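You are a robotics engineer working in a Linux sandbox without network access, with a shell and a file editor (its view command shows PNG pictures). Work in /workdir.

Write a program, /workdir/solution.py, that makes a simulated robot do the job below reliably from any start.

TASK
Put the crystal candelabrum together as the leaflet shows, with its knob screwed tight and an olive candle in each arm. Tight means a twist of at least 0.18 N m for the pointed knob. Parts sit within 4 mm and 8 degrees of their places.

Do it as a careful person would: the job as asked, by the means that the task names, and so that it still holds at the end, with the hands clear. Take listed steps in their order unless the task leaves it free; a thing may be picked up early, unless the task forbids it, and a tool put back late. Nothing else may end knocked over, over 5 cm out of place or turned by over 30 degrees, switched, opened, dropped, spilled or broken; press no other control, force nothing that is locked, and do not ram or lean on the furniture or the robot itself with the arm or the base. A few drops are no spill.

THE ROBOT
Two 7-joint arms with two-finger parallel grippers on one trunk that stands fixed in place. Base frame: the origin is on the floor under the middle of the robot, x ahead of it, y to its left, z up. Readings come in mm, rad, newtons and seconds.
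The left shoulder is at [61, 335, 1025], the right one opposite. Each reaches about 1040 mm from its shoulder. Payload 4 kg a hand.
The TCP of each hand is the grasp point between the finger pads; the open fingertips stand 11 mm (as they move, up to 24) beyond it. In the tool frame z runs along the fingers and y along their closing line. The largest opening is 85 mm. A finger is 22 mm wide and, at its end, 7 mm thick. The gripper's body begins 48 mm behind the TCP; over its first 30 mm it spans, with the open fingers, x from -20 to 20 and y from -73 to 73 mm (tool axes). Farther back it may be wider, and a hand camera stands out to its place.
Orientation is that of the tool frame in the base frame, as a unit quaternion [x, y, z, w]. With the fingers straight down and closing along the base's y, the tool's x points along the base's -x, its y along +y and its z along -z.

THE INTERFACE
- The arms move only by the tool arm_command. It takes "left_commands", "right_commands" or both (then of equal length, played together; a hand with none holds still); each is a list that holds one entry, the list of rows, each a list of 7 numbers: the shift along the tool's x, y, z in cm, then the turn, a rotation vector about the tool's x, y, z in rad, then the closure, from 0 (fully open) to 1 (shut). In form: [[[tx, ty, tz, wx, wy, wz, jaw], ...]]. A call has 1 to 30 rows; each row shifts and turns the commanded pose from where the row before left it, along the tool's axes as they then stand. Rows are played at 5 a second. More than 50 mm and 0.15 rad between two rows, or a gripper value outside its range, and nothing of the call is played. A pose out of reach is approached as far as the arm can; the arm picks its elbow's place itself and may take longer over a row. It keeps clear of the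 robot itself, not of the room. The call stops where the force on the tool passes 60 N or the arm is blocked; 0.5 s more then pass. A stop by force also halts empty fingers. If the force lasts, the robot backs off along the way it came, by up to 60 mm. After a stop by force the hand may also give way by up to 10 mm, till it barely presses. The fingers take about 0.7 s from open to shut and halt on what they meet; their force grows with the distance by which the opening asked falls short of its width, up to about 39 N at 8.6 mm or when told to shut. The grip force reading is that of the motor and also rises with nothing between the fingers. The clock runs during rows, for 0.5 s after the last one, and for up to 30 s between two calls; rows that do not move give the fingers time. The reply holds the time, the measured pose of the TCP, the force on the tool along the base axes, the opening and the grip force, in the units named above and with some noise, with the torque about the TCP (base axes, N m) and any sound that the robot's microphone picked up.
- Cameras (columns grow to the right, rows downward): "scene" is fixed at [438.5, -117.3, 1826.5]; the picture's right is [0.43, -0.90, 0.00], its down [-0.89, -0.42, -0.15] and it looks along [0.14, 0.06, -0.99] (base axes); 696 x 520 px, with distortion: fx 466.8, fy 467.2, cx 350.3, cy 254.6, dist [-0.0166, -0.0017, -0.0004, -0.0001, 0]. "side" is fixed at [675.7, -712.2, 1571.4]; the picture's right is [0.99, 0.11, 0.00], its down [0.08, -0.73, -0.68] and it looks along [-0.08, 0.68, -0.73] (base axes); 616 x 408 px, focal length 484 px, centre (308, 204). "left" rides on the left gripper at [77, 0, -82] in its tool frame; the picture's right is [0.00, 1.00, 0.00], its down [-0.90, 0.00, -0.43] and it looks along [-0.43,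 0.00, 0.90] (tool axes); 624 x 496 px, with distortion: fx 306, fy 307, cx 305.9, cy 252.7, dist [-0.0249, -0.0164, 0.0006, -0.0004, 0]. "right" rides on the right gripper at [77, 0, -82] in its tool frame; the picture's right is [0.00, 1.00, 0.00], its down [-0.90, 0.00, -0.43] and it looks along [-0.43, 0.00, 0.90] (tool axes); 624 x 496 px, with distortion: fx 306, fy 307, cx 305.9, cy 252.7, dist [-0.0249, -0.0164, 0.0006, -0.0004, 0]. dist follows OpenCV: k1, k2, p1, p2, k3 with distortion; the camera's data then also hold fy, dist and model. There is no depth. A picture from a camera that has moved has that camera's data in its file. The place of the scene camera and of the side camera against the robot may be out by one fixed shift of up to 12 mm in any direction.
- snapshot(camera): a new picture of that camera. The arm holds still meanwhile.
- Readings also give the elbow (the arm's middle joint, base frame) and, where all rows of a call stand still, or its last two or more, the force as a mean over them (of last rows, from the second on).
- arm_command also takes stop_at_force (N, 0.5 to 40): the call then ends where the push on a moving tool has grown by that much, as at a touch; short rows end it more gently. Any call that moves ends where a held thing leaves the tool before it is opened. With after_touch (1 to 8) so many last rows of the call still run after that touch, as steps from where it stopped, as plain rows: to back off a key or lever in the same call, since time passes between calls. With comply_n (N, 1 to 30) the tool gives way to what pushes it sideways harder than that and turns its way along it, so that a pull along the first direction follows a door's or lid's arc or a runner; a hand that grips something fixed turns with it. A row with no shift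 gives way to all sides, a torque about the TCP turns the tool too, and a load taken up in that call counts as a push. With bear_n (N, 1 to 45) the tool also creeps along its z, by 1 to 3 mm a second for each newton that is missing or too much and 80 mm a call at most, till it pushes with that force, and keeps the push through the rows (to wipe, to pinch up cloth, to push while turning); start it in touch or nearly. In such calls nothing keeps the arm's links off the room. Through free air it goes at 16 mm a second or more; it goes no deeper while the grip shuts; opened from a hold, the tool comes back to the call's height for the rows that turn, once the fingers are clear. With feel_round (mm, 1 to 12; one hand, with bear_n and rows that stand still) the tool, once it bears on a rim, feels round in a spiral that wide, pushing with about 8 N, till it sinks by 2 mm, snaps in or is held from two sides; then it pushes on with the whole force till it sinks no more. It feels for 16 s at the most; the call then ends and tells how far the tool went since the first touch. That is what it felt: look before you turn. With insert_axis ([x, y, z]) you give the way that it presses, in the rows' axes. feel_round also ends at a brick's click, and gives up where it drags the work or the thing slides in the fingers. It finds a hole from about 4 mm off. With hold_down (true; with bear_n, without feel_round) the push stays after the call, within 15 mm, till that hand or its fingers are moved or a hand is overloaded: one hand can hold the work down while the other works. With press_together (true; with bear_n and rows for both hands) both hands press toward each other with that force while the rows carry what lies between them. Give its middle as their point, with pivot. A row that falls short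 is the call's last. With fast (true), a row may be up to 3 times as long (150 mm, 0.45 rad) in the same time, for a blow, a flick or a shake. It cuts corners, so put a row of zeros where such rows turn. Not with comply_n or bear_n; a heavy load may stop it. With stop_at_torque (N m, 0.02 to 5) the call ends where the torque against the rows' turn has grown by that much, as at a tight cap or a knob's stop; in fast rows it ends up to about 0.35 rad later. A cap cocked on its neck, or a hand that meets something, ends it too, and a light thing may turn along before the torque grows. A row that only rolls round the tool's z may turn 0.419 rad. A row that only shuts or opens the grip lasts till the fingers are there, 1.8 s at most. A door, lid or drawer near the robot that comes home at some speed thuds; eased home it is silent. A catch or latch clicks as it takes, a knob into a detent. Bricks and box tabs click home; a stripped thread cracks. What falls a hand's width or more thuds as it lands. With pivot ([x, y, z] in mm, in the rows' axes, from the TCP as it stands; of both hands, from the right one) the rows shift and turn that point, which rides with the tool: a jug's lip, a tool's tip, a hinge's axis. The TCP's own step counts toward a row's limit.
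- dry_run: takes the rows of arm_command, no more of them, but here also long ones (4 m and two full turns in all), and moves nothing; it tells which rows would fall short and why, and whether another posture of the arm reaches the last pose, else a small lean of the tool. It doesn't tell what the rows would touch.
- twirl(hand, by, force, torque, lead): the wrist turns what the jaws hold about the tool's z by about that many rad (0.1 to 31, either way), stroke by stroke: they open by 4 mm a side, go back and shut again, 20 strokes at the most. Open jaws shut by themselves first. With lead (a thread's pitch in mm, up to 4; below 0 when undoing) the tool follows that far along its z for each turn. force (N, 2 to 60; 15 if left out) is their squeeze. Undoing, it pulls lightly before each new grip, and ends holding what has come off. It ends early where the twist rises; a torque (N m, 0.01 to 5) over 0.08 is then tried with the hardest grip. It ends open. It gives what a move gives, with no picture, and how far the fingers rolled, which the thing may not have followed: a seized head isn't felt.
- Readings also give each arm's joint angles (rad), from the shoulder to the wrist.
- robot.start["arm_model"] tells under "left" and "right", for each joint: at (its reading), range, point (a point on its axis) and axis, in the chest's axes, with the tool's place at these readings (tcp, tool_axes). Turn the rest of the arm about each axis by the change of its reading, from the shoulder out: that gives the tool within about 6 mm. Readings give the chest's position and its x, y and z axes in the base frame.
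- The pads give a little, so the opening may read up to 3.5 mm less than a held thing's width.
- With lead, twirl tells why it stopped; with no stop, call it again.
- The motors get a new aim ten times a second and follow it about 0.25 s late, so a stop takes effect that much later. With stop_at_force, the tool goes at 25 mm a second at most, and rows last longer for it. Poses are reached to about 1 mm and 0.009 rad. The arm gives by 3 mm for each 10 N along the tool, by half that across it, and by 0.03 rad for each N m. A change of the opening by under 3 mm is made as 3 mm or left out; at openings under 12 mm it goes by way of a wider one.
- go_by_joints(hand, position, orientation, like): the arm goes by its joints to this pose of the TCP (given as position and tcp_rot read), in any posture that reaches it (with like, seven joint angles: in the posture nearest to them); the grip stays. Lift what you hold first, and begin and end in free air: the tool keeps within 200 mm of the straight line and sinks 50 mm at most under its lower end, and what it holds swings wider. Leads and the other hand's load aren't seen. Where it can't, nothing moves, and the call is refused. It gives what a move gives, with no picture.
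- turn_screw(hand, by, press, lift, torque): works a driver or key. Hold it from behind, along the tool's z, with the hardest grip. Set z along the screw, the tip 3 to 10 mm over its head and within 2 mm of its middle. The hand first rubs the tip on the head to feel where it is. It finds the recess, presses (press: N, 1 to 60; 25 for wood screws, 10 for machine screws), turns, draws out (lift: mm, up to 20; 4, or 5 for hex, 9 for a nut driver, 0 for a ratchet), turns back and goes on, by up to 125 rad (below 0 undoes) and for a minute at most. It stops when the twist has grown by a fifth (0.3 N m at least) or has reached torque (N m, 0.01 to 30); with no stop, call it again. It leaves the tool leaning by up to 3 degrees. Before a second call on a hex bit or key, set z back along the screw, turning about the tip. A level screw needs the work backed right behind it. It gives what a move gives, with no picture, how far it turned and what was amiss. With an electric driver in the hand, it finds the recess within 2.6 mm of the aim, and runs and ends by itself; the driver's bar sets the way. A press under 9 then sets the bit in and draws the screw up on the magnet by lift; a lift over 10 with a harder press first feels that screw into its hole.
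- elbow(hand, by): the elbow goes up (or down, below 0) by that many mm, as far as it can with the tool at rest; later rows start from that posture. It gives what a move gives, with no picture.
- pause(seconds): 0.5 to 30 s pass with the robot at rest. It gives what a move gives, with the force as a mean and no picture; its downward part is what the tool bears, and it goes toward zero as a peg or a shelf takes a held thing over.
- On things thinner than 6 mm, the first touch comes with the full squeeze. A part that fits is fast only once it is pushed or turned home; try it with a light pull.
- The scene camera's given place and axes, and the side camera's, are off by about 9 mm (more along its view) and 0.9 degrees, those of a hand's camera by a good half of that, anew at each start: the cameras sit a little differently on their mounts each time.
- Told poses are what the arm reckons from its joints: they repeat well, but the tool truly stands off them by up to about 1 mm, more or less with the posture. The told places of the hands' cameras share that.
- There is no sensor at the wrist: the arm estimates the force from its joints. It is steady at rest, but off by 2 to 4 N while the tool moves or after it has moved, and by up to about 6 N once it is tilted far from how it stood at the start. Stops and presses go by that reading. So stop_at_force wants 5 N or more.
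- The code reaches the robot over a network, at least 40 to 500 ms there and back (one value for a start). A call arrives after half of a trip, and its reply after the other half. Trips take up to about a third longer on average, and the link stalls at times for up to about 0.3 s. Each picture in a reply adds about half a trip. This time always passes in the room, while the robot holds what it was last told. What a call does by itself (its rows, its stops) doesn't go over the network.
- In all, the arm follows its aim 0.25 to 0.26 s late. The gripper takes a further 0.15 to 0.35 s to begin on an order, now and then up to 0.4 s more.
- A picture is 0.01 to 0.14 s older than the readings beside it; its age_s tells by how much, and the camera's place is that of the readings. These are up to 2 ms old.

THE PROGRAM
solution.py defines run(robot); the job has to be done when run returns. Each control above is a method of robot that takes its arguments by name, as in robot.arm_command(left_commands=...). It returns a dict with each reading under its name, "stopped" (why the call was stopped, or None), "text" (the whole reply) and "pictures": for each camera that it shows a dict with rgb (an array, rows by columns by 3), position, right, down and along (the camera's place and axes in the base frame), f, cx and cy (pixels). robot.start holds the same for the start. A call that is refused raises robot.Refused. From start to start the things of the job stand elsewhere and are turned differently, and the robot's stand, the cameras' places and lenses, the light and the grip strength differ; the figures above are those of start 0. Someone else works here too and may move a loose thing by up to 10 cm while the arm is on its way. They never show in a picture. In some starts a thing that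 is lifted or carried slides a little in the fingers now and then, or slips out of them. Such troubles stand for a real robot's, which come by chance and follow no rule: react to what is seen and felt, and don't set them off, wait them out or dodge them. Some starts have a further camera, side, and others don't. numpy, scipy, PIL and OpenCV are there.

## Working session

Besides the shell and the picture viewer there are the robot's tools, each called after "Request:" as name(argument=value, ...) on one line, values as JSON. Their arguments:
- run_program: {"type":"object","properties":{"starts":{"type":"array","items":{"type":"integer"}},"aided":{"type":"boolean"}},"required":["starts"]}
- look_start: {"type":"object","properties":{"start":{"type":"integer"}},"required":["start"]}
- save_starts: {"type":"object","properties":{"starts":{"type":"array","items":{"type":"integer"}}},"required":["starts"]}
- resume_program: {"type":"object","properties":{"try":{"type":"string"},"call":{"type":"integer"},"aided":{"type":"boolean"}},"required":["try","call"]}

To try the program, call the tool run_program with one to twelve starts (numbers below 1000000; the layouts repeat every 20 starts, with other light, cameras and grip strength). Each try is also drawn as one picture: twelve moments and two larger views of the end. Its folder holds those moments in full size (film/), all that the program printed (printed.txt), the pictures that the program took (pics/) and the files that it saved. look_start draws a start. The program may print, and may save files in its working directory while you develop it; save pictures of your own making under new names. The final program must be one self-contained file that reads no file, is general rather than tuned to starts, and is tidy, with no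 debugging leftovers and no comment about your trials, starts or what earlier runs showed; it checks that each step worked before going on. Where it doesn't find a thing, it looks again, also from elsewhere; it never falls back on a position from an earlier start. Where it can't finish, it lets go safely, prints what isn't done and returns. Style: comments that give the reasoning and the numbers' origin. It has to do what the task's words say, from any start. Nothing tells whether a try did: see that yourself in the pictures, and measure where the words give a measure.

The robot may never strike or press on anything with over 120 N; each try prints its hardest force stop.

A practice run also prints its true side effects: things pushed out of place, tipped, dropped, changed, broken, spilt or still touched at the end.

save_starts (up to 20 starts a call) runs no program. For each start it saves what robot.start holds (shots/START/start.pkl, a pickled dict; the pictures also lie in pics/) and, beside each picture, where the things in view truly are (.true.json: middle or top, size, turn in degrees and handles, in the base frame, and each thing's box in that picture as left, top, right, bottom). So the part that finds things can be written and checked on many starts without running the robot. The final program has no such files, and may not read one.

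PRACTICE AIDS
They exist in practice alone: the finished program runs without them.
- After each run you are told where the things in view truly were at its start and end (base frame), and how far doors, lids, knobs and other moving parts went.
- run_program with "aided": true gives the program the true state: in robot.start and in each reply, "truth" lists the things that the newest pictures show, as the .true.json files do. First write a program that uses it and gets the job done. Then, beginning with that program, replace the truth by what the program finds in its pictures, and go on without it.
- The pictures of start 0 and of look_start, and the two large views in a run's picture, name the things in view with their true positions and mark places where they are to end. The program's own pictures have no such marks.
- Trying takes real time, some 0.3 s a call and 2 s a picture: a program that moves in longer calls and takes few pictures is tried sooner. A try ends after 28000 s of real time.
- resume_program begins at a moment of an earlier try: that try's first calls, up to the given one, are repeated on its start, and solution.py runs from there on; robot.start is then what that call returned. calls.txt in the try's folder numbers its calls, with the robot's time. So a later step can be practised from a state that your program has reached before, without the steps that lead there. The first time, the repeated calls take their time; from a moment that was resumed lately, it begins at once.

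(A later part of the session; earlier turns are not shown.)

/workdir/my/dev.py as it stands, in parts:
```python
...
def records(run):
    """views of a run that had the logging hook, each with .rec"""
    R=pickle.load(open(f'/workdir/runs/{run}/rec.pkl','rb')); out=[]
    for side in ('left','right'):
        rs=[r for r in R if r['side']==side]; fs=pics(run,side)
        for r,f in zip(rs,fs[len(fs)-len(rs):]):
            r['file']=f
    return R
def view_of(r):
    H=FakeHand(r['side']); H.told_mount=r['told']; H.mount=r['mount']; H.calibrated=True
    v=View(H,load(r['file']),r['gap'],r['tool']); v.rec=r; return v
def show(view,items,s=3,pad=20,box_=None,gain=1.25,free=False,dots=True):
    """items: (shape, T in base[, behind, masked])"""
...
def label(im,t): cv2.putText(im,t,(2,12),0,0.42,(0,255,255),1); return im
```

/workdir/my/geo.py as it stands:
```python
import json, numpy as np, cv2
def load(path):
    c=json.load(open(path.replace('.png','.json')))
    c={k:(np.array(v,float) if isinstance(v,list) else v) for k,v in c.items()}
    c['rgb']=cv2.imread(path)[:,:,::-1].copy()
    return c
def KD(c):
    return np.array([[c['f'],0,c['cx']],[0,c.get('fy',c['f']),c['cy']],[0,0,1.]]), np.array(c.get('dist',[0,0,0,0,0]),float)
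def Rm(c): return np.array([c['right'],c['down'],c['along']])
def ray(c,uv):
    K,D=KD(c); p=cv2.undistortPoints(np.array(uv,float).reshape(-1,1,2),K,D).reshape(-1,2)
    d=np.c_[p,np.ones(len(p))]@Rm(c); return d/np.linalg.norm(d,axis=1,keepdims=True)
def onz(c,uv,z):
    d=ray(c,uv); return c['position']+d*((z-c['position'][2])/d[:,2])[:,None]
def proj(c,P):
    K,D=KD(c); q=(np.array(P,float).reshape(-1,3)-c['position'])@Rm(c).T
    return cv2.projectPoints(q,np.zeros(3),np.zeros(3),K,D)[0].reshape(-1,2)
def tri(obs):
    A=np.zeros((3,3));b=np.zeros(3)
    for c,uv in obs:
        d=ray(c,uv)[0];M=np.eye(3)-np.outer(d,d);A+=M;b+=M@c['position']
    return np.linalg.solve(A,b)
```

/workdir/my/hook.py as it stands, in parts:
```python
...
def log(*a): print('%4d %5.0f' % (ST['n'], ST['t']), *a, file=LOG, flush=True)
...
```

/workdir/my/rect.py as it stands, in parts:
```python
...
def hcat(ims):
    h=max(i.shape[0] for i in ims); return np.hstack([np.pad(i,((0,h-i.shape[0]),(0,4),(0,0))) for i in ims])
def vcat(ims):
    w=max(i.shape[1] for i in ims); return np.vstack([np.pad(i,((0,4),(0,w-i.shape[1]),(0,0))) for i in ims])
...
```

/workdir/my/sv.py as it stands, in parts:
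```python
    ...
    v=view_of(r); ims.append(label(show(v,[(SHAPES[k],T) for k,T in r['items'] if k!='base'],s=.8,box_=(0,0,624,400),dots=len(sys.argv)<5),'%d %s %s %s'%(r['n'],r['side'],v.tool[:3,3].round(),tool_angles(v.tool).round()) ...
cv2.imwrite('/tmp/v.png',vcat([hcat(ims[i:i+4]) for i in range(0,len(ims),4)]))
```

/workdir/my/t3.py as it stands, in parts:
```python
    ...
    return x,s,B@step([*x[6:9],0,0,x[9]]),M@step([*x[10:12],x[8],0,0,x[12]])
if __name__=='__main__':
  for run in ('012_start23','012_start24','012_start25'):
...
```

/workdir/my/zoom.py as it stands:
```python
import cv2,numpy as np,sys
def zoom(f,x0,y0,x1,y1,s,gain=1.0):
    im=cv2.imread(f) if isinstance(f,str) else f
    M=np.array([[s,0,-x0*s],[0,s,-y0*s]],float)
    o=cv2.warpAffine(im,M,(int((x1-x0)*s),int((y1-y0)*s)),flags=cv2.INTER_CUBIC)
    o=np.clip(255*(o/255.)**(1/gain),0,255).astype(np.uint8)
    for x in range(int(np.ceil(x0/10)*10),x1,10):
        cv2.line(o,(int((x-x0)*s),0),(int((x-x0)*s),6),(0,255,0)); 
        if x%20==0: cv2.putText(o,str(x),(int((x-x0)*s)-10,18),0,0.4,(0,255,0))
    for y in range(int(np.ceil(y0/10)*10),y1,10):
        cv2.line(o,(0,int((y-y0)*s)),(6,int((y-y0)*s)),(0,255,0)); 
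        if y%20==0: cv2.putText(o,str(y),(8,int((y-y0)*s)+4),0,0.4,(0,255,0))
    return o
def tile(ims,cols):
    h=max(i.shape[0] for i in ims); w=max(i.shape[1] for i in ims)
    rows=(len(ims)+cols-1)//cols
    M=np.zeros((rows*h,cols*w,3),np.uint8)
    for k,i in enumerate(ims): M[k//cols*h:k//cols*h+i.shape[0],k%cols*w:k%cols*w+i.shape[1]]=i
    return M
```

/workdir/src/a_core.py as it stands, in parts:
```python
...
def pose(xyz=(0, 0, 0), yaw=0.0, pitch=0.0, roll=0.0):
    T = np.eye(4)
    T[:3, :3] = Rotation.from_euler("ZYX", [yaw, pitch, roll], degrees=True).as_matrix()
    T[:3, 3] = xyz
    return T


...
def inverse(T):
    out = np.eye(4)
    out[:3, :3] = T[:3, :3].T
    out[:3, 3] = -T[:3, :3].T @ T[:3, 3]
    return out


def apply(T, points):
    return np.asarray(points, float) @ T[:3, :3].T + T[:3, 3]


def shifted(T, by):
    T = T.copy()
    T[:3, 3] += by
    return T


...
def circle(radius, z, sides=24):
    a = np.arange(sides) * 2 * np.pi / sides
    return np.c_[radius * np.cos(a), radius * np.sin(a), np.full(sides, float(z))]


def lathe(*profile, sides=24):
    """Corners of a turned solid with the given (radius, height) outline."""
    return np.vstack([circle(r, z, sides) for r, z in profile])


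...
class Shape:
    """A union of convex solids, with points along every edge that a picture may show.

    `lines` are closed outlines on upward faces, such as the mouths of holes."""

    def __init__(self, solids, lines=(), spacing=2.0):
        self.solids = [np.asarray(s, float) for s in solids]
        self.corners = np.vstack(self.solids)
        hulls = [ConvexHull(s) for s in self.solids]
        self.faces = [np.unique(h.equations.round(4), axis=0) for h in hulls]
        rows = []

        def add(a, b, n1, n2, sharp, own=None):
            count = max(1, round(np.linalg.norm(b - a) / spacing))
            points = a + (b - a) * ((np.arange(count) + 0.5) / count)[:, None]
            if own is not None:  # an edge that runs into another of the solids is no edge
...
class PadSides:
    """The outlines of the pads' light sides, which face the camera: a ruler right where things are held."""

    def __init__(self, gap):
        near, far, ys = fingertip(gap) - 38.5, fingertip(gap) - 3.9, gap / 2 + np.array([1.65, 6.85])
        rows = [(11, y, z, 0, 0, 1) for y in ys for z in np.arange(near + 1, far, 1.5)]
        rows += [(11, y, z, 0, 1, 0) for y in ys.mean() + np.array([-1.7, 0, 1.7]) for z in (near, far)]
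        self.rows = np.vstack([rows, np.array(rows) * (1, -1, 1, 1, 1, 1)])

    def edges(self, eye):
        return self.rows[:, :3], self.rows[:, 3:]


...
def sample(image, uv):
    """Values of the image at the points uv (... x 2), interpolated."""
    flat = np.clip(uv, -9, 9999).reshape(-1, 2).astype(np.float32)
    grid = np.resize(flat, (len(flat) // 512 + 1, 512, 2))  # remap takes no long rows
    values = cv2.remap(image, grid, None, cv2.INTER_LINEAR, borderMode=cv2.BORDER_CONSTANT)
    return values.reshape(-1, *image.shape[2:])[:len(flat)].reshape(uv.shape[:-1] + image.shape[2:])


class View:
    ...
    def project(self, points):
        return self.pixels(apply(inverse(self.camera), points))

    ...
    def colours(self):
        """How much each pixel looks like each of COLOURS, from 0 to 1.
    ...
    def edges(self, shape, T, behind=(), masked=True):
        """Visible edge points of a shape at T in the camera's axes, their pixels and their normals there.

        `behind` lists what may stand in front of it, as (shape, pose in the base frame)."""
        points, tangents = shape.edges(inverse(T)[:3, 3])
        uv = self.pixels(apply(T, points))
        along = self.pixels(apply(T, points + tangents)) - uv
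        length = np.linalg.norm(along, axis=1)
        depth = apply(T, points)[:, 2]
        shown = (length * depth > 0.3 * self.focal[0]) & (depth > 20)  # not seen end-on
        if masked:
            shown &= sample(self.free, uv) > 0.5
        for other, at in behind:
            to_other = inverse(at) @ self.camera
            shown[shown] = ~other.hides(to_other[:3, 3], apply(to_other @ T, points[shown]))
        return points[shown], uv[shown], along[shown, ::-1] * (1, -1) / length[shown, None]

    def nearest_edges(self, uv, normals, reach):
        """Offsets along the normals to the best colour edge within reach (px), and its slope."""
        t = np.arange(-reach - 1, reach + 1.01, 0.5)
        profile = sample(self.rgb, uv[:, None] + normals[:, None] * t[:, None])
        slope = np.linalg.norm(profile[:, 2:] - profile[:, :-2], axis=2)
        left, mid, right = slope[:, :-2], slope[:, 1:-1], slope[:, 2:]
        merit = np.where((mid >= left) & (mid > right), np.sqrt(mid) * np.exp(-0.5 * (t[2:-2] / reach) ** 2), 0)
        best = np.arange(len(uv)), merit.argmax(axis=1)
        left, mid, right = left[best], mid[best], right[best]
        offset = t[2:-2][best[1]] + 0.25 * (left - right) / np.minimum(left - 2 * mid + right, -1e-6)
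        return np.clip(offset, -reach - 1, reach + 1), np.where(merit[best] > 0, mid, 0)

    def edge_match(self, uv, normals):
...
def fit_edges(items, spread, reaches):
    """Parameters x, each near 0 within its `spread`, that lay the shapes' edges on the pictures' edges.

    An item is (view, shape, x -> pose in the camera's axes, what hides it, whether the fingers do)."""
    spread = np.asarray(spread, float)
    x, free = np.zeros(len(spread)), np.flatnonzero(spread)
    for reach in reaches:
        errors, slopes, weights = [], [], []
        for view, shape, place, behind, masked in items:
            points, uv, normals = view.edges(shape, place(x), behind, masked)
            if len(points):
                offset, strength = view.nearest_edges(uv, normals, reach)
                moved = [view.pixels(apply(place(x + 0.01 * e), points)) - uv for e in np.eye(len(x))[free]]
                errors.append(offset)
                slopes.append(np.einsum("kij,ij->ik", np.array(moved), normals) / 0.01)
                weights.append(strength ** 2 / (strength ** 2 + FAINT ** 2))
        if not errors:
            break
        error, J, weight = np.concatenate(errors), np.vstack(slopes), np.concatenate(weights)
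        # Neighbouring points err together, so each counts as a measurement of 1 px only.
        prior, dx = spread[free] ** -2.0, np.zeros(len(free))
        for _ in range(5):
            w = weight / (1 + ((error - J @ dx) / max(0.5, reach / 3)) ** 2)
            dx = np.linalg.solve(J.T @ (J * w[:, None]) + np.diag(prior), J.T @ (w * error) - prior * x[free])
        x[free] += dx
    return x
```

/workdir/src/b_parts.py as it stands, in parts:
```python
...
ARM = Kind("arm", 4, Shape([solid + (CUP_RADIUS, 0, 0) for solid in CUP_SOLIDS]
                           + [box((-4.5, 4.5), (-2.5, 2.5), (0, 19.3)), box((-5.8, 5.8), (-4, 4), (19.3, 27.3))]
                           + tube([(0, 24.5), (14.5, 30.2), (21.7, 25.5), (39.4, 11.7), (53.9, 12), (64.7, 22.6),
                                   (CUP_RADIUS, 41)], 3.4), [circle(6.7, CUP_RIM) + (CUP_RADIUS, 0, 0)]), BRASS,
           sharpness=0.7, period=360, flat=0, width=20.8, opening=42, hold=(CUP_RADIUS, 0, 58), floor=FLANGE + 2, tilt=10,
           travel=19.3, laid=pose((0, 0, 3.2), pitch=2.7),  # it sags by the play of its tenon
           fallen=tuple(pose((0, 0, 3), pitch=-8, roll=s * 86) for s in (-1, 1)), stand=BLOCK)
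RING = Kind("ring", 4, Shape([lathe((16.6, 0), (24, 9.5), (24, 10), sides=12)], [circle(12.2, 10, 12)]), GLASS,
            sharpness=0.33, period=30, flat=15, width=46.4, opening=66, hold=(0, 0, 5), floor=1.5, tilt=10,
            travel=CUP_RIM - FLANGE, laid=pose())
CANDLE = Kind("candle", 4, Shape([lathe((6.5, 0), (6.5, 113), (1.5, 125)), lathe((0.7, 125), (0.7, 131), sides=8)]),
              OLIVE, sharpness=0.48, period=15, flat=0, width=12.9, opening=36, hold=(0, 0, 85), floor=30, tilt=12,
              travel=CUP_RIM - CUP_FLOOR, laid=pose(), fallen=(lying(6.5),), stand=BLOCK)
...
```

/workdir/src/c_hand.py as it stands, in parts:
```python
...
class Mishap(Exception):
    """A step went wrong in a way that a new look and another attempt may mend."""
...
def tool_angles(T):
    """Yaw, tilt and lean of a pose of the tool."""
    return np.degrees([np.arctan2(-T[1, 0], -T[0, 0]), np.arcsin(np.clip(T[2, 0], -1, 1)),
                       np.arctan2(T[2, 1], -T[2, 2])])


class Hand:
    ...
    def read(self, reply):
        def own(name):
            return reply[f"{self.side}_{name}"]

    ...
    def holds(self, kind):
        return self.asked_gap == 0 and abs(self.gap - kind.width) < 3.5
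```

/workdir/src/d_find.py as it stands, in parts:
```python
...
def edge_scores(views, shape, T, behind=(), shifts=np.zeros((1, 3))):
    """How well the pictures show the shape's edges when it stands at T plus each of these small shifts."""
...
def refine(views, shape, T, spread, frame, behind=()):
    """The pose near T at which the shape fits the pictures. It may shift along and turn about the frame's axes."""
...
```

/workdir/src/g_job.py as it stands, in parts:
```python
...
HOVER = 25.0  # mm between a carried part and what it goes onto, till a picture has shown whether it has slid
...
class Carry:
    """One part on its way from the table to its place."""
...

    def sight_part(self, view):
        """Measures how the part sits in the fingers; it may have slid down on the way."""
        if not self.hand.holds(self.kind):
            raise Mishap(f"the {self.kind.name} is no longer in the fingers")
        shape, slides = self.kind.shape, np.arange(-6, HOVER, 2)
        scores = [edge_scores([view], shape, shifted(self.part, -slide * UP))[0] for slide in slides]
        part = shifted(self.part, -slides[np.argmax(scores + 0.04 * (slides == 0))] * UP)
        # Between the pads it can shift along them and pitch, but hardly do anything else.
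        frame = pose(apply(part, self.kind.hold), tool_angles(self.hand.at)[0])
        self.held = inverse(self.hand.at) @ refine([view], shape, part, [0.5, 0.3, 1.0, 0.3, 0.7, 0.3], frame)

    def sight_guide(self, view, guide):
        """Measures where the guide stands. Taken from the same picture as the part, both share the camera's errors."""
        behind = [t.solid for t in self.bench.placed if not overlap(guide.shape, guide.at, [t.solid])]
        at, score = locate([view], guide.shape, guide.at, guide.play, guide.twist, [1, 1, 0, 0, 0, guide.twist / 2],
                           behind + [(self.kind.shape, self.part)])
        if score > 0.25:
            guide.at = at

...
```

```bash
cd /workdir; cp -r src /workdir/my/src_015; python3 - <<'EOF'
import re
p='src/a_core.py'; s=open(p).read()
s=s.replace('''    `lines` are closed outlines on upward faces, such as the mouths of holes."""

    def __init__(self, solids, lines=(), spacing=2.0):
        self.solids = [np.asarray(s, float) for s in solids]
''','''    `lines` are closed outlines on upward faces, such as the mouths of holes. With a `colour`, only edges of that
    colour are taken for its own."""

    def __init__(self, solids, lines=(), spacing=2.0, colour=None):
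        self.solids, self.colour = [np.asarray(s, float) for s in solids], colour
''')
s=s.replace('''right where things are held."""

    def __init__(self, gap):''','''right where things are held."""

    colour = None

    def __init__(self, gap):''')
s=s.replace("(length * depth > 0.3 * self.focal[0])","(length * depth > 0.12 * self.focal[0])")
s=s.replace('''    def nearest_edges(self, uv, normals, reach):
        """Offsets along the normals to the best colour edge within reach (px), and its slope."""
        t = np.arange(-reach - 1, reach + 1.01, 0.5)
        profile = sample(self.rgb, uv[:, None] + normals[:, None] * t[:, None])
        slope = np.linalg.norm(profile[:, 2:] - profile[:, :-2], axis=2)
        left, mid, right = slope[:, :-2], slope[:, 1:-1], slope[:, 2:]
        merit = np.where((mid >= left) & (mid > right), np.sqrt(mid) * np.exp(-0.5 * (t[2:-2] / reach) ** 2), 0)
        best = np.arange(len(uv)), merit.argmax(axis=1)
        left, mid, right = left[best], mid[best], right[best]
        offset = t[2:-2][best[1]] + 0.25 * (left - right) / np.minimum(left - 2 * mid + right, -1e-6)
        return np.clip(offset, -reach - 1, reach + 1), np.where(merit[best] > 0, mid, 0)
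''','''    def nearest_edges(self, uv, normals, reach, colour):
        """Offsets along the normals to the best colour edge within reach (px), and its slope."""
        t = np.arange(-reach - 1, reach + 1.01, 0.5)
        across = uv[:, None] + normals[:, None] * t[:, None]
        profile = sample(self.rgb, across)
        slope = np.linalg.norm(profile[:, 2:] - profile[:, :-2], axis=2)
        left, mid, right = slope[:, :-2], slope[:, 1:-1], slope[:, 2:]
        strength = np.where((mid >= left) & (mid > right), mid, 0)
        if colour is not None:
            tint = sample(np.ascontiguousarray(self.colours[..., colour]), across)
            strength = strength * (0.1 + 0.9 * abs(tint[:, 4:] - tint[:, :-4]).clip(0, 0.5) / 0.5)
        best = np.arange(len(uv)), (np.sqrt(strength) * np.exp(-0.5 * (t[2:-2] / reach) ** 2)).argmax(axis=1)
        left, mid, right = left[best], mid[best], right[best]
        offset = t[2:-2][best[1]] + 0.25 * (left - right) / np.minimum(left - 2 * mid + right, -1e-6)
        return np.clip(offset, -reach - 1, reach + 1), strength[best]
''')
s=s.replace("view.nearest_edges(uv, normals, reach)","view.nearest_edges(uv, normals, reach, shape.colour)")
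open(p,'w').write(s)
EOF
cat > my/t22.py <<'EOF'
"""in-hand fits on recorded sights, from the kinematic prior"""
from dev import *
import re
def sights(runs):
    for run in runs:
        R={r['n']:r for r in records(run)}; prev=None
        for l in open(f'/workdir/runs/{run}/log.txt'):
            m=re.match(r'\s*(\d+)\s+\d+\s+part d \[(.*?)\] \[(.*?)\]',l)
            if 'took' in l: prev=True
            if m:
                r=R[int(m[1])]; name,T=r['items'][0]; d=np.array(m[2].split(),float); a=np.array(m[3].split(),float)
                P=T.copy(); P[:3,:3]=pose((0,0,0),*a)[:3,:3].T@T[:3,:3]; P[:3,3]-=d
                yield run,r,KIND[name],P,T,prev; prev=False
class H: pass
def fit(r,kind,P,miss=0):
    v=view_of(r); c=Carry.__new__(Carry); c.hand=H(); c.hand.at=v.tool; c.hand.holds=lambda k:True; c.kind=kind; c.held=inverse(v.tool)@P; c.sight_part(v); return v,c.part
if __name__=='__main__':
    runs=[a for a in sys.argv[1:] if a[0]=='0']; kinds=[a for a in sys.argv[1:] if a[0]!='0']; ims=[]
    for run,r,kind,P,T,first in sights(runs):
        if kinds and kind.name.split()[0] not in kinds: continue
        t=time.time(); v,Q=fit(r,kind,P); F=pose(P[:3,3],tool_angles(v.tool)[0])
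        def rel(Q): D=inverse(F)@Q@inverse(P)@F; return np.r_[D[:3,3],Rotation.from_matrix(D[:3,:3]).as_rotvec(degrees=True)].round(1)
        print(run[-2:],r['n'],kind.name,'*' if not first else ' ','old',rel(T),'new',rel(Q),'s %.2f %.2f %.2f'%tuple(edge_scores([v],kind.shape,X)[0] for X in (P,T,Q)),'%.1fs'%(time.time()-t))
        uv=v.project(apply(Q,kind.shape.corners)); b=(*np.maximum(uv.min(0)-12,0),*np.minimum(uv.max(0)+12,[624,496]))
        if kind is CANDLE: c=v.project(Q[:3,3]); b=(*(c-(30,25)),*(c+(30,60)))
        ims.append(label(show(v,[(kind.shape,Q)],s=4 if kind is CANDLE else 1.8,box_=b),'%s %d'%(run[-2:],r['n'])))
    cv2.imwrite('/tmp/v.png',vcat([hcat(ims[i:i+6]) for i in range(0,len(ims),6)]))
EOF
cat > /tmp/sp.py <<'EOF'
    def sight_part(self, view):
        """Measures how the part sits in the fingers. It may have slid down or pitched between the pads, and an arm may
        have turned on its round cup; but the picture has to speak clearly for that, the more so the larger it is."""
        if not self.hand.holds(self.kind):
            raise Mishap(f"the {self.kind.name} is no longer in the fingers")
        shape, round_ = self.kind.shape, self.kind is ARM
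        frame = pose(apply(self.part, self.kind.hold), tool_angles(self.hand.at)[0])
        slides, pitches = np.r_[0, 3:HOVER:2], [0, *np.outer((-1, 1), (1, 2, 3, 4.5, 6, 8, 11, 14, 18, 22)).flat]

        def moved(slide, pitch, yaw):
            return frame @ pose((0, 0, -slide), yaw, pitch) @ inverse(frame) @ self.part

        def merit(change):
            doubt = 0.1 * (change[0] > 0) + 0.01 * abs(change[1]) + 0.005 * abs(change[2])
            return edge_scores([view], shape, moved(*change))[0] - doubt

        best = [0, 0, 0]
        for i, values in 2 * list(enumerate((slides, pitches, np.arange(-6, 7) * round_))):
            best = max(([*best[:i], value, *best[i + 1:]] for value in set(values)), key=merit)
        spread = [0.5, 0.3, 1.0 if best[0] else 0.3, 0.3, 1.0, 1.5 if round_ else 0.3]
        self.held = inverse(self.hand.at) @ refine([view], shape, moved(*best), spread, frame)
EOF
python3 - <<'EOF'
p='/workdir/src/g_job.py'; s=open(p).read()
i=s.index('    def sight_part'); j=s.index('    def sight_guide')
s=s[:i]+open('/tmp/sp.py').read()+'\n'+s[j:]
open(p,'w').write(s)
p='/workdir/src/b_parts.py'; s=open(p).read()
s=s.replace("lathe((0.7, 125), (0.7, 131), sides=8)]),","lathe((0.7, 125), (0.7, 131), sides=8)], colour=OLIVE),")
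s=s.replace("Shape([lathe((16.6, 0), (24, 9.5), (24, 10), sides=12)], [circle(12.2, 10, 12)])","Shape([lathe((16.6, 0), (24.3, 7.5), (24.3, 10), sides=12)], [circle(11.9, 10, 12)])")
open(p,'w').write(s)
EOF
python3 my/t22.py 015_start32 015_start33 015_start34
```

```text
32 31 large bead   old [ 0.2  0.2 -1.3 -0.3 -0.3 -0.1] new [ 0.4  0.3 -0.8 -0.3 -0.5 -0.1] s 0.54 0.67 0.68 0.1s
32 47 hub   old [ 0.4  0.4 -2.3 -0.1 -0.3 -0.4] new [ 0.2  0.5 -1.3  0.1 -0.1 -0.4] s 0.59 0.76 0.76 0.1s
32 65 small bead   old [-0.  -0.1  0.4 -0.1  0.1 -0. ] new [-0.1 -0.1  0.1 -0.1  0.5  0. ] s 0.39 0.50 0.48 0.0s
32 82 knob   old [ 0.5 -0.   1.3 -0.1 -0.2  0. ] new [ 0.9  0.1  0.2 -0.   1.5  0. ] s 0.37 0.64 0.65 0.0s
32 104 arm   old [-1.2 -0.3 -0.9 -0.3  0.6 -0.3] new [-1.5 -0.  -0.   0.   0.6 -0.6] s 0.51 0.64 0.62 0.1s
32 122 arm   old [-0.7 -0.2  0.9 -0.3  0.1 -0.3] new [-0.6 -0.2  0.5 -0.4 -1.  -1.1] s 0.49 0.52 0.53 0.1s
32 140 arm   old [-0.1 -0.6 -0.3 -0.6 -0.5 -0.3] new [-0.4 -0.5  0.4 -0.5 -0.8 -0.4] s 0.58 0.72 0.70 0.1s
32 157 arm   old [-0.2 -0.2 -1.3 -0.4 -0.4 -0.3] new [-0.2 -0.2 -1.5 -0.4 -0.5 -0.5] s 0.43 0.60 0.62 0.1s
32 173 ring   old [-0.6  0.1  0.9 -0.1 -0.6  0. ] new [-0.1  0.1 -0.1 -0.   0.1  0. ] s 0.62 0.61 0.63 0.0s
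32 190 ring   old [-0.4  0.1 -4.1  0.1 -0.9  0. ] new [ 0.3 -0.1 -0.1  0.   0.5  0. ] s 0.51 0.53 0.46 0.0s
32 208 ring   old [ 0.5  0.1  2.7 -0.1  1.   0. ] new [ 0.8 -0.2 -3.1 -0.  -0.8  0. ] s 0.22 0.44 0.43 0.0s
32 224 ring   old [-0.9  0.1  1.2  0.1 -0.5 -0.1] new [-0.4  0.1 -0.   0.1 -0.  -0.1] s 0.55 0.57 0.56 0.0s
32 241 candle   old [ 0.7  0.2  0.7 -0.  -0.2  0. ] new [ 3.3 -0.   0.2 -0.  -1.8 -0. ] s 0.31 0.41 0.48 0.1s
32 248 candle * old [ 0.6  0.3  0.1  0.2 -0.3  0. ] new [ 2.5 -0.3  0.2 -0.1 -1.2 -0. ] s 0.40 0.41 0.57 0.1s
32 267 candle   old [-0.3  0.3  2.2  0.2  0.3 -0. ] new [ 0.1  0.2  0.1  0.   0.2 -0. ] s 0.47 0.59 0.60 0.1s
32 285 candle   old [ 1.5  0.3  1.1  0.1 -0.8  0. ] new [ 1.8  0.3  0.2  0.1 -0.6 -0. ] s 0.60 0.66 0.67 0.1s
32 303 candle   old [ 0.1  0.   1.1 -0.  -0.1 -0. ] new [-0.2  0.   0.2 -0.1  0.4 -0. ] s 0.69 0.71 0.71 0.1s
33 31 large bead   old [ 0.1  0.1 -0.1  0.   0.3  0. ] new [-0.   0.1 -0.1  0.   0.5  0. ] s 0.69 0.70 0.70 0.0s
33 47 hub   old [ 0.7  0.  -0.1 -0.1  0.1 -0.1] new [ 0.8  0.  -0.2 -0.1 -0.  -0.1] s 0.60 0.74 0.74 0.1s
33 65 small bead   old [-0.1  0.1  0.4  0.   0.2  0. ] new [-0.1  0.1  0.1  0.1  0.5 -0. ] s 0.54 0.60 0.58 0.0s
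33 82 knob   old [ 0.1 -0.1  1.4  0.1  0.1  0. ] new [ 1.  -0.1  0.2 -0.  -1.9 -0. ] s 0.34 0.49 0.48 0.0s
33 102 arm   old [-0.3 -0.1  0.6 -0.1  0.5 -0. ] new [-0.3 -0.2  0.3 -0.2  0.6  0. ] s 0.62 0.66 0.66 0.1s
33 120 arm   old [-0.4 -0.6  1.1 -0.3 -0.3 -0.4] new [-0.3 -0.6  0.5 -0.4 -0.7 -0.9] s 0.54 0.57 0.58 0.1s
33 166 arm   old [-0.2 -0.4  1.1 -0.3  0.1  0. ] new [ 0.  -0.4  0.6 -0.3  0.2  0. ] s 0.67 0.71 0.71 0.1s
33 183 arm   old [-1.3 -0.2 -0.8 -0.2  0.7 -0.3] new [-1.8 -0.4  0.5 -0.4  0.3 -0.8] s 0.42 0.59 0.59 0.1s
33 204 ring   old [-0.   0.3 -0.4  0.1  0.1  0. ] new [ 0.5  0.   0.2 -0.1 -0.5 -0. ] s 0.54 0.50 0.59 0.0s
33 220 ring   old [-0.7  0.   1.5 -0.  -0.6  0.1] new [ 0.2 -0.   0.1  0.  -0.8  0. ] s 0.45 0.50 0.47 0.1s
33 237 ring   old [-0.6 -0.   2.3  0.1 -0.9  0. ] new [ 0.5  0.   0.2 -0.  -1.9  0. ] s 0.54 0.62 0.60 0.0s
33 271 ring   old [-0.6 -0.1  1.7  0.  -0.5 -0.1] new [ 0.3  0.   0.2 -0.  -0.3 -0. ] s 0.53 0.55 0.59 0.0s
33 280 ring * old [ 0.3  0.3 -1.2 -0.2  0.6  0.1] new [ 0.3  0.1  0.1 -0.   2.6  0. ] s 0.20 0.20 0.23 0.0s
33 301 candle   old [ 1.6  0.2  4.6  0.1 -0.7  0. ] new [ 3.  -0.   0.1  0.1 -2.1  0. ] s 0.21 0.47 0.44 0.1s
34 31 large bead   old [-0.1  0.  -0.4  0.1  0.4  0. ] new [-0.3  0.  -0.2  0.   0.7 -0. ] s 0.63 0.67 0.68 0.0s
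34 71 hub   old [ 0.3  0.1  0.1 -0.   0.7 -0. ] new [ 0.2  0.1  0.2 -0.   0.8  0. ] s 0.61 0.62 0.62 0.1s
34 89 small bead   old [-0.   0.   1.3 -0.   0.3  0.1] new [ 0.1 -0.1  0.  -0.   1.2  0.1] s 0.26 0.48 0.51 0.0s
34 105 knob   old [ 0.5 -0.1  0.7  0.  -0.1  0. ] new [ 0.6 -0.1  0.2 -0.   1.  -0. ] s 0.34 0.53 0.50 0.0s
34 128 arm   old [-0.4  0.  -0.8  0.   0.4 -0.3] new [-3.5  0.3 -0.2  0.1 -0.4 -3.6] s 0.46 0.45 0.60 0.1s
34 136 arm * old [-0.7 -0.2 -0.7 -0.2  0.5 -0.3] new [-4.4  0.1  0.2 -0.2  0.3 -3.6] s 0.40 0.43 0.65 0.1s
34 175 arm   old [-0.8  0.  -0.2  0.   0.9 -0.2] new [-0.9  0.1 -0.   0.   1.  -0.3] s 0.54 0.67 0.66 0.1s
34 191 arm   old [-0.1 -0.5  0.9 -0.2  0.  -0.3] new [-0.2 -0.4  0.3 -0.2 -0.5 -1.1] s 0.56 0.58 0.59 0.1s
```

```bash
cd /workdir; python3 my/t22.py 015_start32 015_start33 candle ring >/dev/null
```

```text
(no output)
```

View /tmp/v.png

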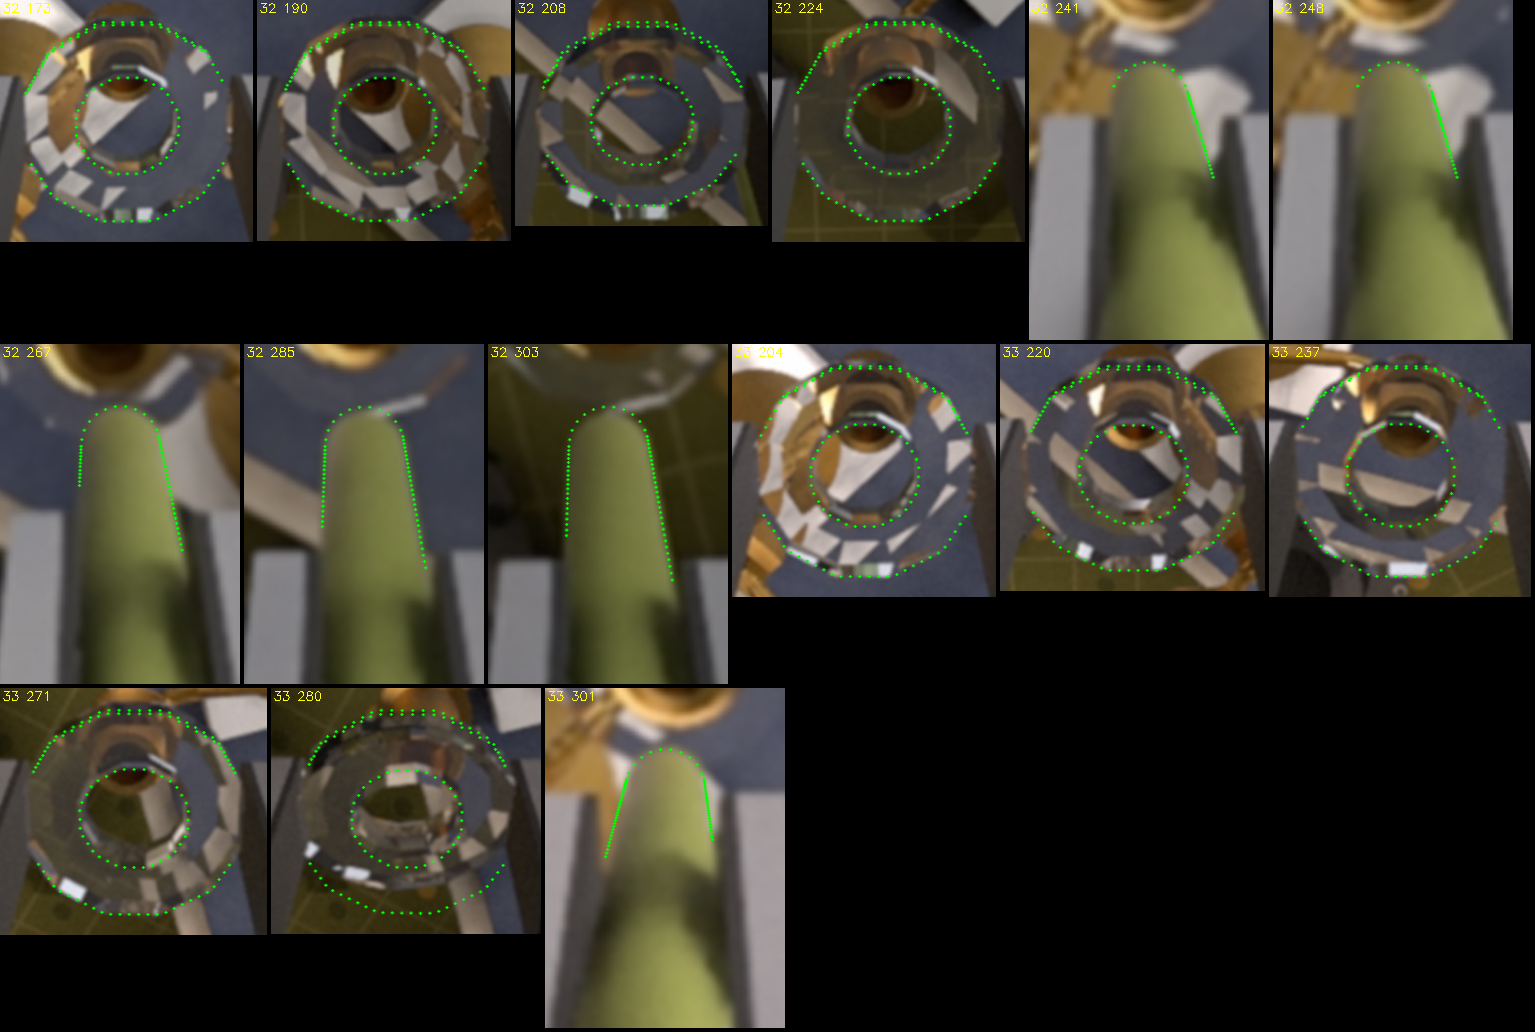

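```bash
cd /workdir; cat > /tmp/sp.py <<'EOF'
    def sight_part(self, view):
        """Measures how the part sits in the fingers. It may have slid down or pitched between the pads, and an arm may
        have turned on its round cup; but the picture has to speak for that, the more clearly the larger it is."""
        if not self.hand.holds(self.kind):
            raise Mishap(f"the {self.kind.name} is no longer in the fingers")
        shape, swivels = self.kind.shape, self.kind is ARM
        frame = pose(apply(self.part, self.kind.hold), tool_angles(self.hand.at)[0])
        along = np.arange(-2, 2.1, 0.5)[:, None] * frame[:3, 0]

        def tried(slide, pitch, yaw):
            T = frame @ pose((0, 0, -slide), yaw, pitch) @ inverse(frame) @ self.part
            merit = edge_scores([view], shape, T, shifts=along) - 0.03 * np.linalg.norm(along, axis=1)
            doubt = 0.1 * (slide > 0) + 0.01 * abs(pitch) + 0.005 * abs(yaw)
            return merit.max() - doubt, shifted(T, along[merit.argmax()])

        best = [0, 0, 0]
        choices = np.r_[0, 4:HOVER:2], np.sinh(np.arange(-9, 10) / 3) * 3, np.arange(-7, 8) * swivels
        for i in (0, 1, 2, 0, 1):
            best = max(([*best[:i], value, *best[i + 1:]] for value in set(choices[i])), key=lambda c: tried(*c)[0])
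        spread = [0.5, 0.3, 1.0 if best[0] else 0.3, 0.3, 1.0, 1.5 if swivels else 0.3]
        self.held = inverse(self.hand.at) @ refine([view], shape, tried(*best)[1], spread, frame)
EOF
python3 - <<'EOF'
p='/workdir/src/g_job.py'; s=open(p).read()
i=s.index('    def sight_part'); j=s.index('    def sight_guide')
s=s[:i]+open('/tmp/sp.py').read()+'\n'+s[j:]
open(p,'w').write(s)
EOF
python3 my/t22.py 015_start32 015_start33 015_start34;  python3 my/t22.py 015_start32 015_start33 015_start34 ring arm >/dev/null
```

```text
32 31 large bead   old [ 0.2  0.2 -1.3 -0.3 -0.3 -0.1] new [ 0.4  0.3 -0.8 -0.3 -0.5 -0.1] s 0.54 0.67 0.68 0.1s
32 47 hub   old [ 0.4  0.4 -2.3 -0.1 -0.3 -0.4] new [ 0.2  0.5 -1.3  0.1 -0.1 -0.4] s 0.59 0.76 0.76 0.1s
32 65 small bead   old [-0.  -0.1  0.4 -0.1  0.1 -0. ] new [ 0.2 -0.1  0.1 -0.1  0.1  0. ] s 0.39 0.50 0.48 0.0s
32 82 knob   old [ 0.5 -0.   1.3 -0.1 -0.2  0. ] new [ 1.7  0.1  0.  -0.1 -0.1 -0. ] s 0.37 0.64 0.65 0.0s
32 104 arm   old [-1.2 -0.3 -0.9 -0.3  0.6 -0.3] new [-1.5 -0.  -0.  -0.   0.4 -0.6] s 0.51 0.64 0.62 0.1s
32 122 arm   old [-0.7 -0.2  0.9 -0.3  0.1 -0.3] new [-0.6 -0.2  0.6 -0.5 -0.9 -1. ] s 0.49 0.52 0.53 0.1s
32 140 arm   old [-0.1 -0.6 -0.3 -0.6 -0.5 -0.3] new [-0.4 -0.4  0.5 -0.5 -1.  -0.5] s 0.58 0.72 0.70 0.1s
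32 157 arm   old [-0.2 -0.2 -1.3 -0.4 -0.4 -0.3] new [-0.6 -0.1  0.3 -0.4 -1.1 -0.6] s 0.43 0.60 0.61 0.1s
32 173 ring   old [-0.6  0.1  0.9 -0.1 -0.6  0. ] new [-0.1  0.1 -0.1 -0.   0.1  0. ] s 0.62 0.61 0.63 0.0s
32 190 ring   old [-0.4  0.1 -4.1  0.1 -0.9  0. ] new [-0.2 -0.2  0.1  0.  -3.9 -0. ] s 0.51 0.53 0.58 0.0s
32 208 ring   old [ 0.5  0.1  2.7 -0.1  1.   0. ] new [ 1.5 -0.1 -0.1  0.  -5.7  0. ] s 0.22 0.44 0.45 0.0s
32 224 ring   old [-0.9  0.1  1.2  0.1 -0.5 -0.1] new [-0.4  0.1 -0.   0.1 -0.  -0.1] s 0.55 0.57 0.56 0.0s
32 241 candle   old [ 0.7  0.2  0.7 -0.  -0.2  0. ] new [ 3.4  0.   0.1 -0.1 -1.2  0. ] s 0.31 0.41 0.56 0.1s
32 248 candle * old [ 0.6  0.3  0.1  0.2 -0.3  0. ] new [ 2.6 -0.2  0.1 -0.1 -1.2 -0. ] s 0.40 0.41 0.56 0.1s
32 267 candle   old [-0.3  0.3  2.2  0.2  0.3 -0. ] new [ 0.2  0.2  0.1  0.1  0.8 -0. ] s 0.47 0.59 0.61 0.1s
32 285 candle   old [ 1.5  0.3  1.1  0.1 -0.8  0. ] new [ 2.5  0.4  0.1  0.2 -0.8 -0. ] s 0.60 0.66 0.66 0.1s
32 303 candle   old [ 0.1  0.   1.1 -0.  -0.1 -0. ] new [ 0.   0.   0.1 -0.1  0.3 -0. ] s 0.69 0.71 0.71 0.1s
33 31 large bead   old [ 0.1  0.1 -0.1  0.   0.3  0. ] new [-0.   0.1 -0.1  0.   0.5  0. ] s 0.69 0.70 0.70 0.0s
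33 47 hub   old [ 0.7  0.  -0.1 -0.1  0.1 -0.1] new [ 0.8  0.  -0.2 -0.1 -0.1 -0.1] s 0.60 0.74 0.74 0.1s
33 65 small bead   old [-0.1  0.1  0.4  0.   0.2  0. ] new [-0.1  0.1  0.1  0.   0.6 -0. ] s 0.54 0.60 0.58 0.0s
33 82 knob   old [ 0.1 -0.1  1.4  0.1  0.1  0. ] new [ 1.1 -0.1 -0.1  0.   2.  -0. ] s 0.34 0.49 0.56 0.0s
33 102 arm   old [-0.3 -0.1  0.6 -0.1  0.5 -0. ] new [-0.3 -0.2  0.3 -0.2  0.9  0.2] s 0.62 0.66 0.66 0.1s
33 120 arm   old [-0.4 -0.6  1.1 -0.3 -0.3 -0.4] new [-0.3 -0.6  0.5 -0.4 -0.7 -0.9] s 0.54 0.57 0.58 0.1s
33 166 arm   old [-0.2 -0.4  1.1 -0.3  0.1  0. ] new [-0.  -0.5  0.5 -0.3  0.3 -0. ] s 0.67 0.71 0.71 0.1s
33 183 arm   old [-1.3 -0.2 -0.8 -0.2  0.7 -0.3] new [-1.8 -0.3  0.4 -0.3  0.2 -0.8] s 0.42 0.59 0.59 0.1s
33 204 ring   old [-0.   0.3 -0.4  0.1  0.1  0. ] new [ 0.6  0.   0.1 -0.1 -1.  -0. ] s 0.54 0.50 0.59 0.0s
33 220 ring   old [-0.7  0.   1.5 -0.  -0.6  0.1] new [ 0.2 -0.   0.1  0.  -0.8  0. ] s 0.45 0.50 0.47 0.0s
33 237 ring   old [-0.6 -0.   2.3  0.1 -0.9  0. ] new [ 0.7  0.   0.  -0.  -2.7  0. ] s 0.54 0.62 0.61 0.0s
33 271 ring   old [-0.6 -0.1  1.7  0.  -0.5 -0.1] new [ 0.4  0.   0.  -0.  -0.9 -0. ] s 0.53 0.55 0.60 0.1s
33 280 ring * old [ 0.3  0.3 -1.2 -0.2  0.6  0.1] new [ 0.7  0.1 -0.  -0.1  1.7  0. ] s 0.20 0.20 0.23 0.0s
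33 301 candle   old [ 1.6  0.2  4.6  0.1 -0.7  0. ] new [ 6.3  0.3  0.4  0.1 -4.2  0. ] s 0.21 0.47 0.44 0.1s
34 31 large bead   old [-0.1  0.  -0.4  0.1  0.4  0. ] new [-0.3  0.  -0.2  0.   0.7 -0. ] s 0.63 0.67 0.68 0.0s
34 71 hub   old [ 0.3  0.1  0.1 -0.   0.7 -0. ] new [ 0.2  0.1  0.2 -0.   0.8  0. ] s 0.61 0.62 0.62 0.1s
34 89 small bead   old [-0.   0.   1.3 -0.   0.3  0.1] new [ 0.3 -0.2 -0.  -0.   0.9  0.1] s 0.26 0.48 0.51 0.0s
34 105 knob   old [ 0.5 -0.1  0.7  0.  -0.1  0. ] new [ 1.2 -0.1  0.   0.  -0.1 -0. ] s 0.34 0.53 0.52 0.0s
34 128 arm   old [-0.4  0.  -0.8  0.   0.4 -0.3] new [-3.5  0.3 -0.2  0.1 -0.4 -3.6] s 0.46 0.45 0.60 0.1s
34 136 arm * old [-0.7 -0.2 -0.7 -0.2  0.5 -0.3] new [-4.3  0.1  0.3 -0.2 -0.  -3.7] s 0.40 0.43 0.66 0.1s
34 175 arm   old [-0.8  0.  -0.2  0.   0.9 -0.2] new [-0.9  0.1 -0.1  0.   1.  -0.3] s 0.54 0.67 0.66 0.1s
34 191 arm   old [-0.1 -0.5  0.9 -0.2  0.  -0.3] new [-0.2 -0.4  0.2 -0.2 -0.4 -1.1] s 0.56 0.58 0.59 0.1s
```

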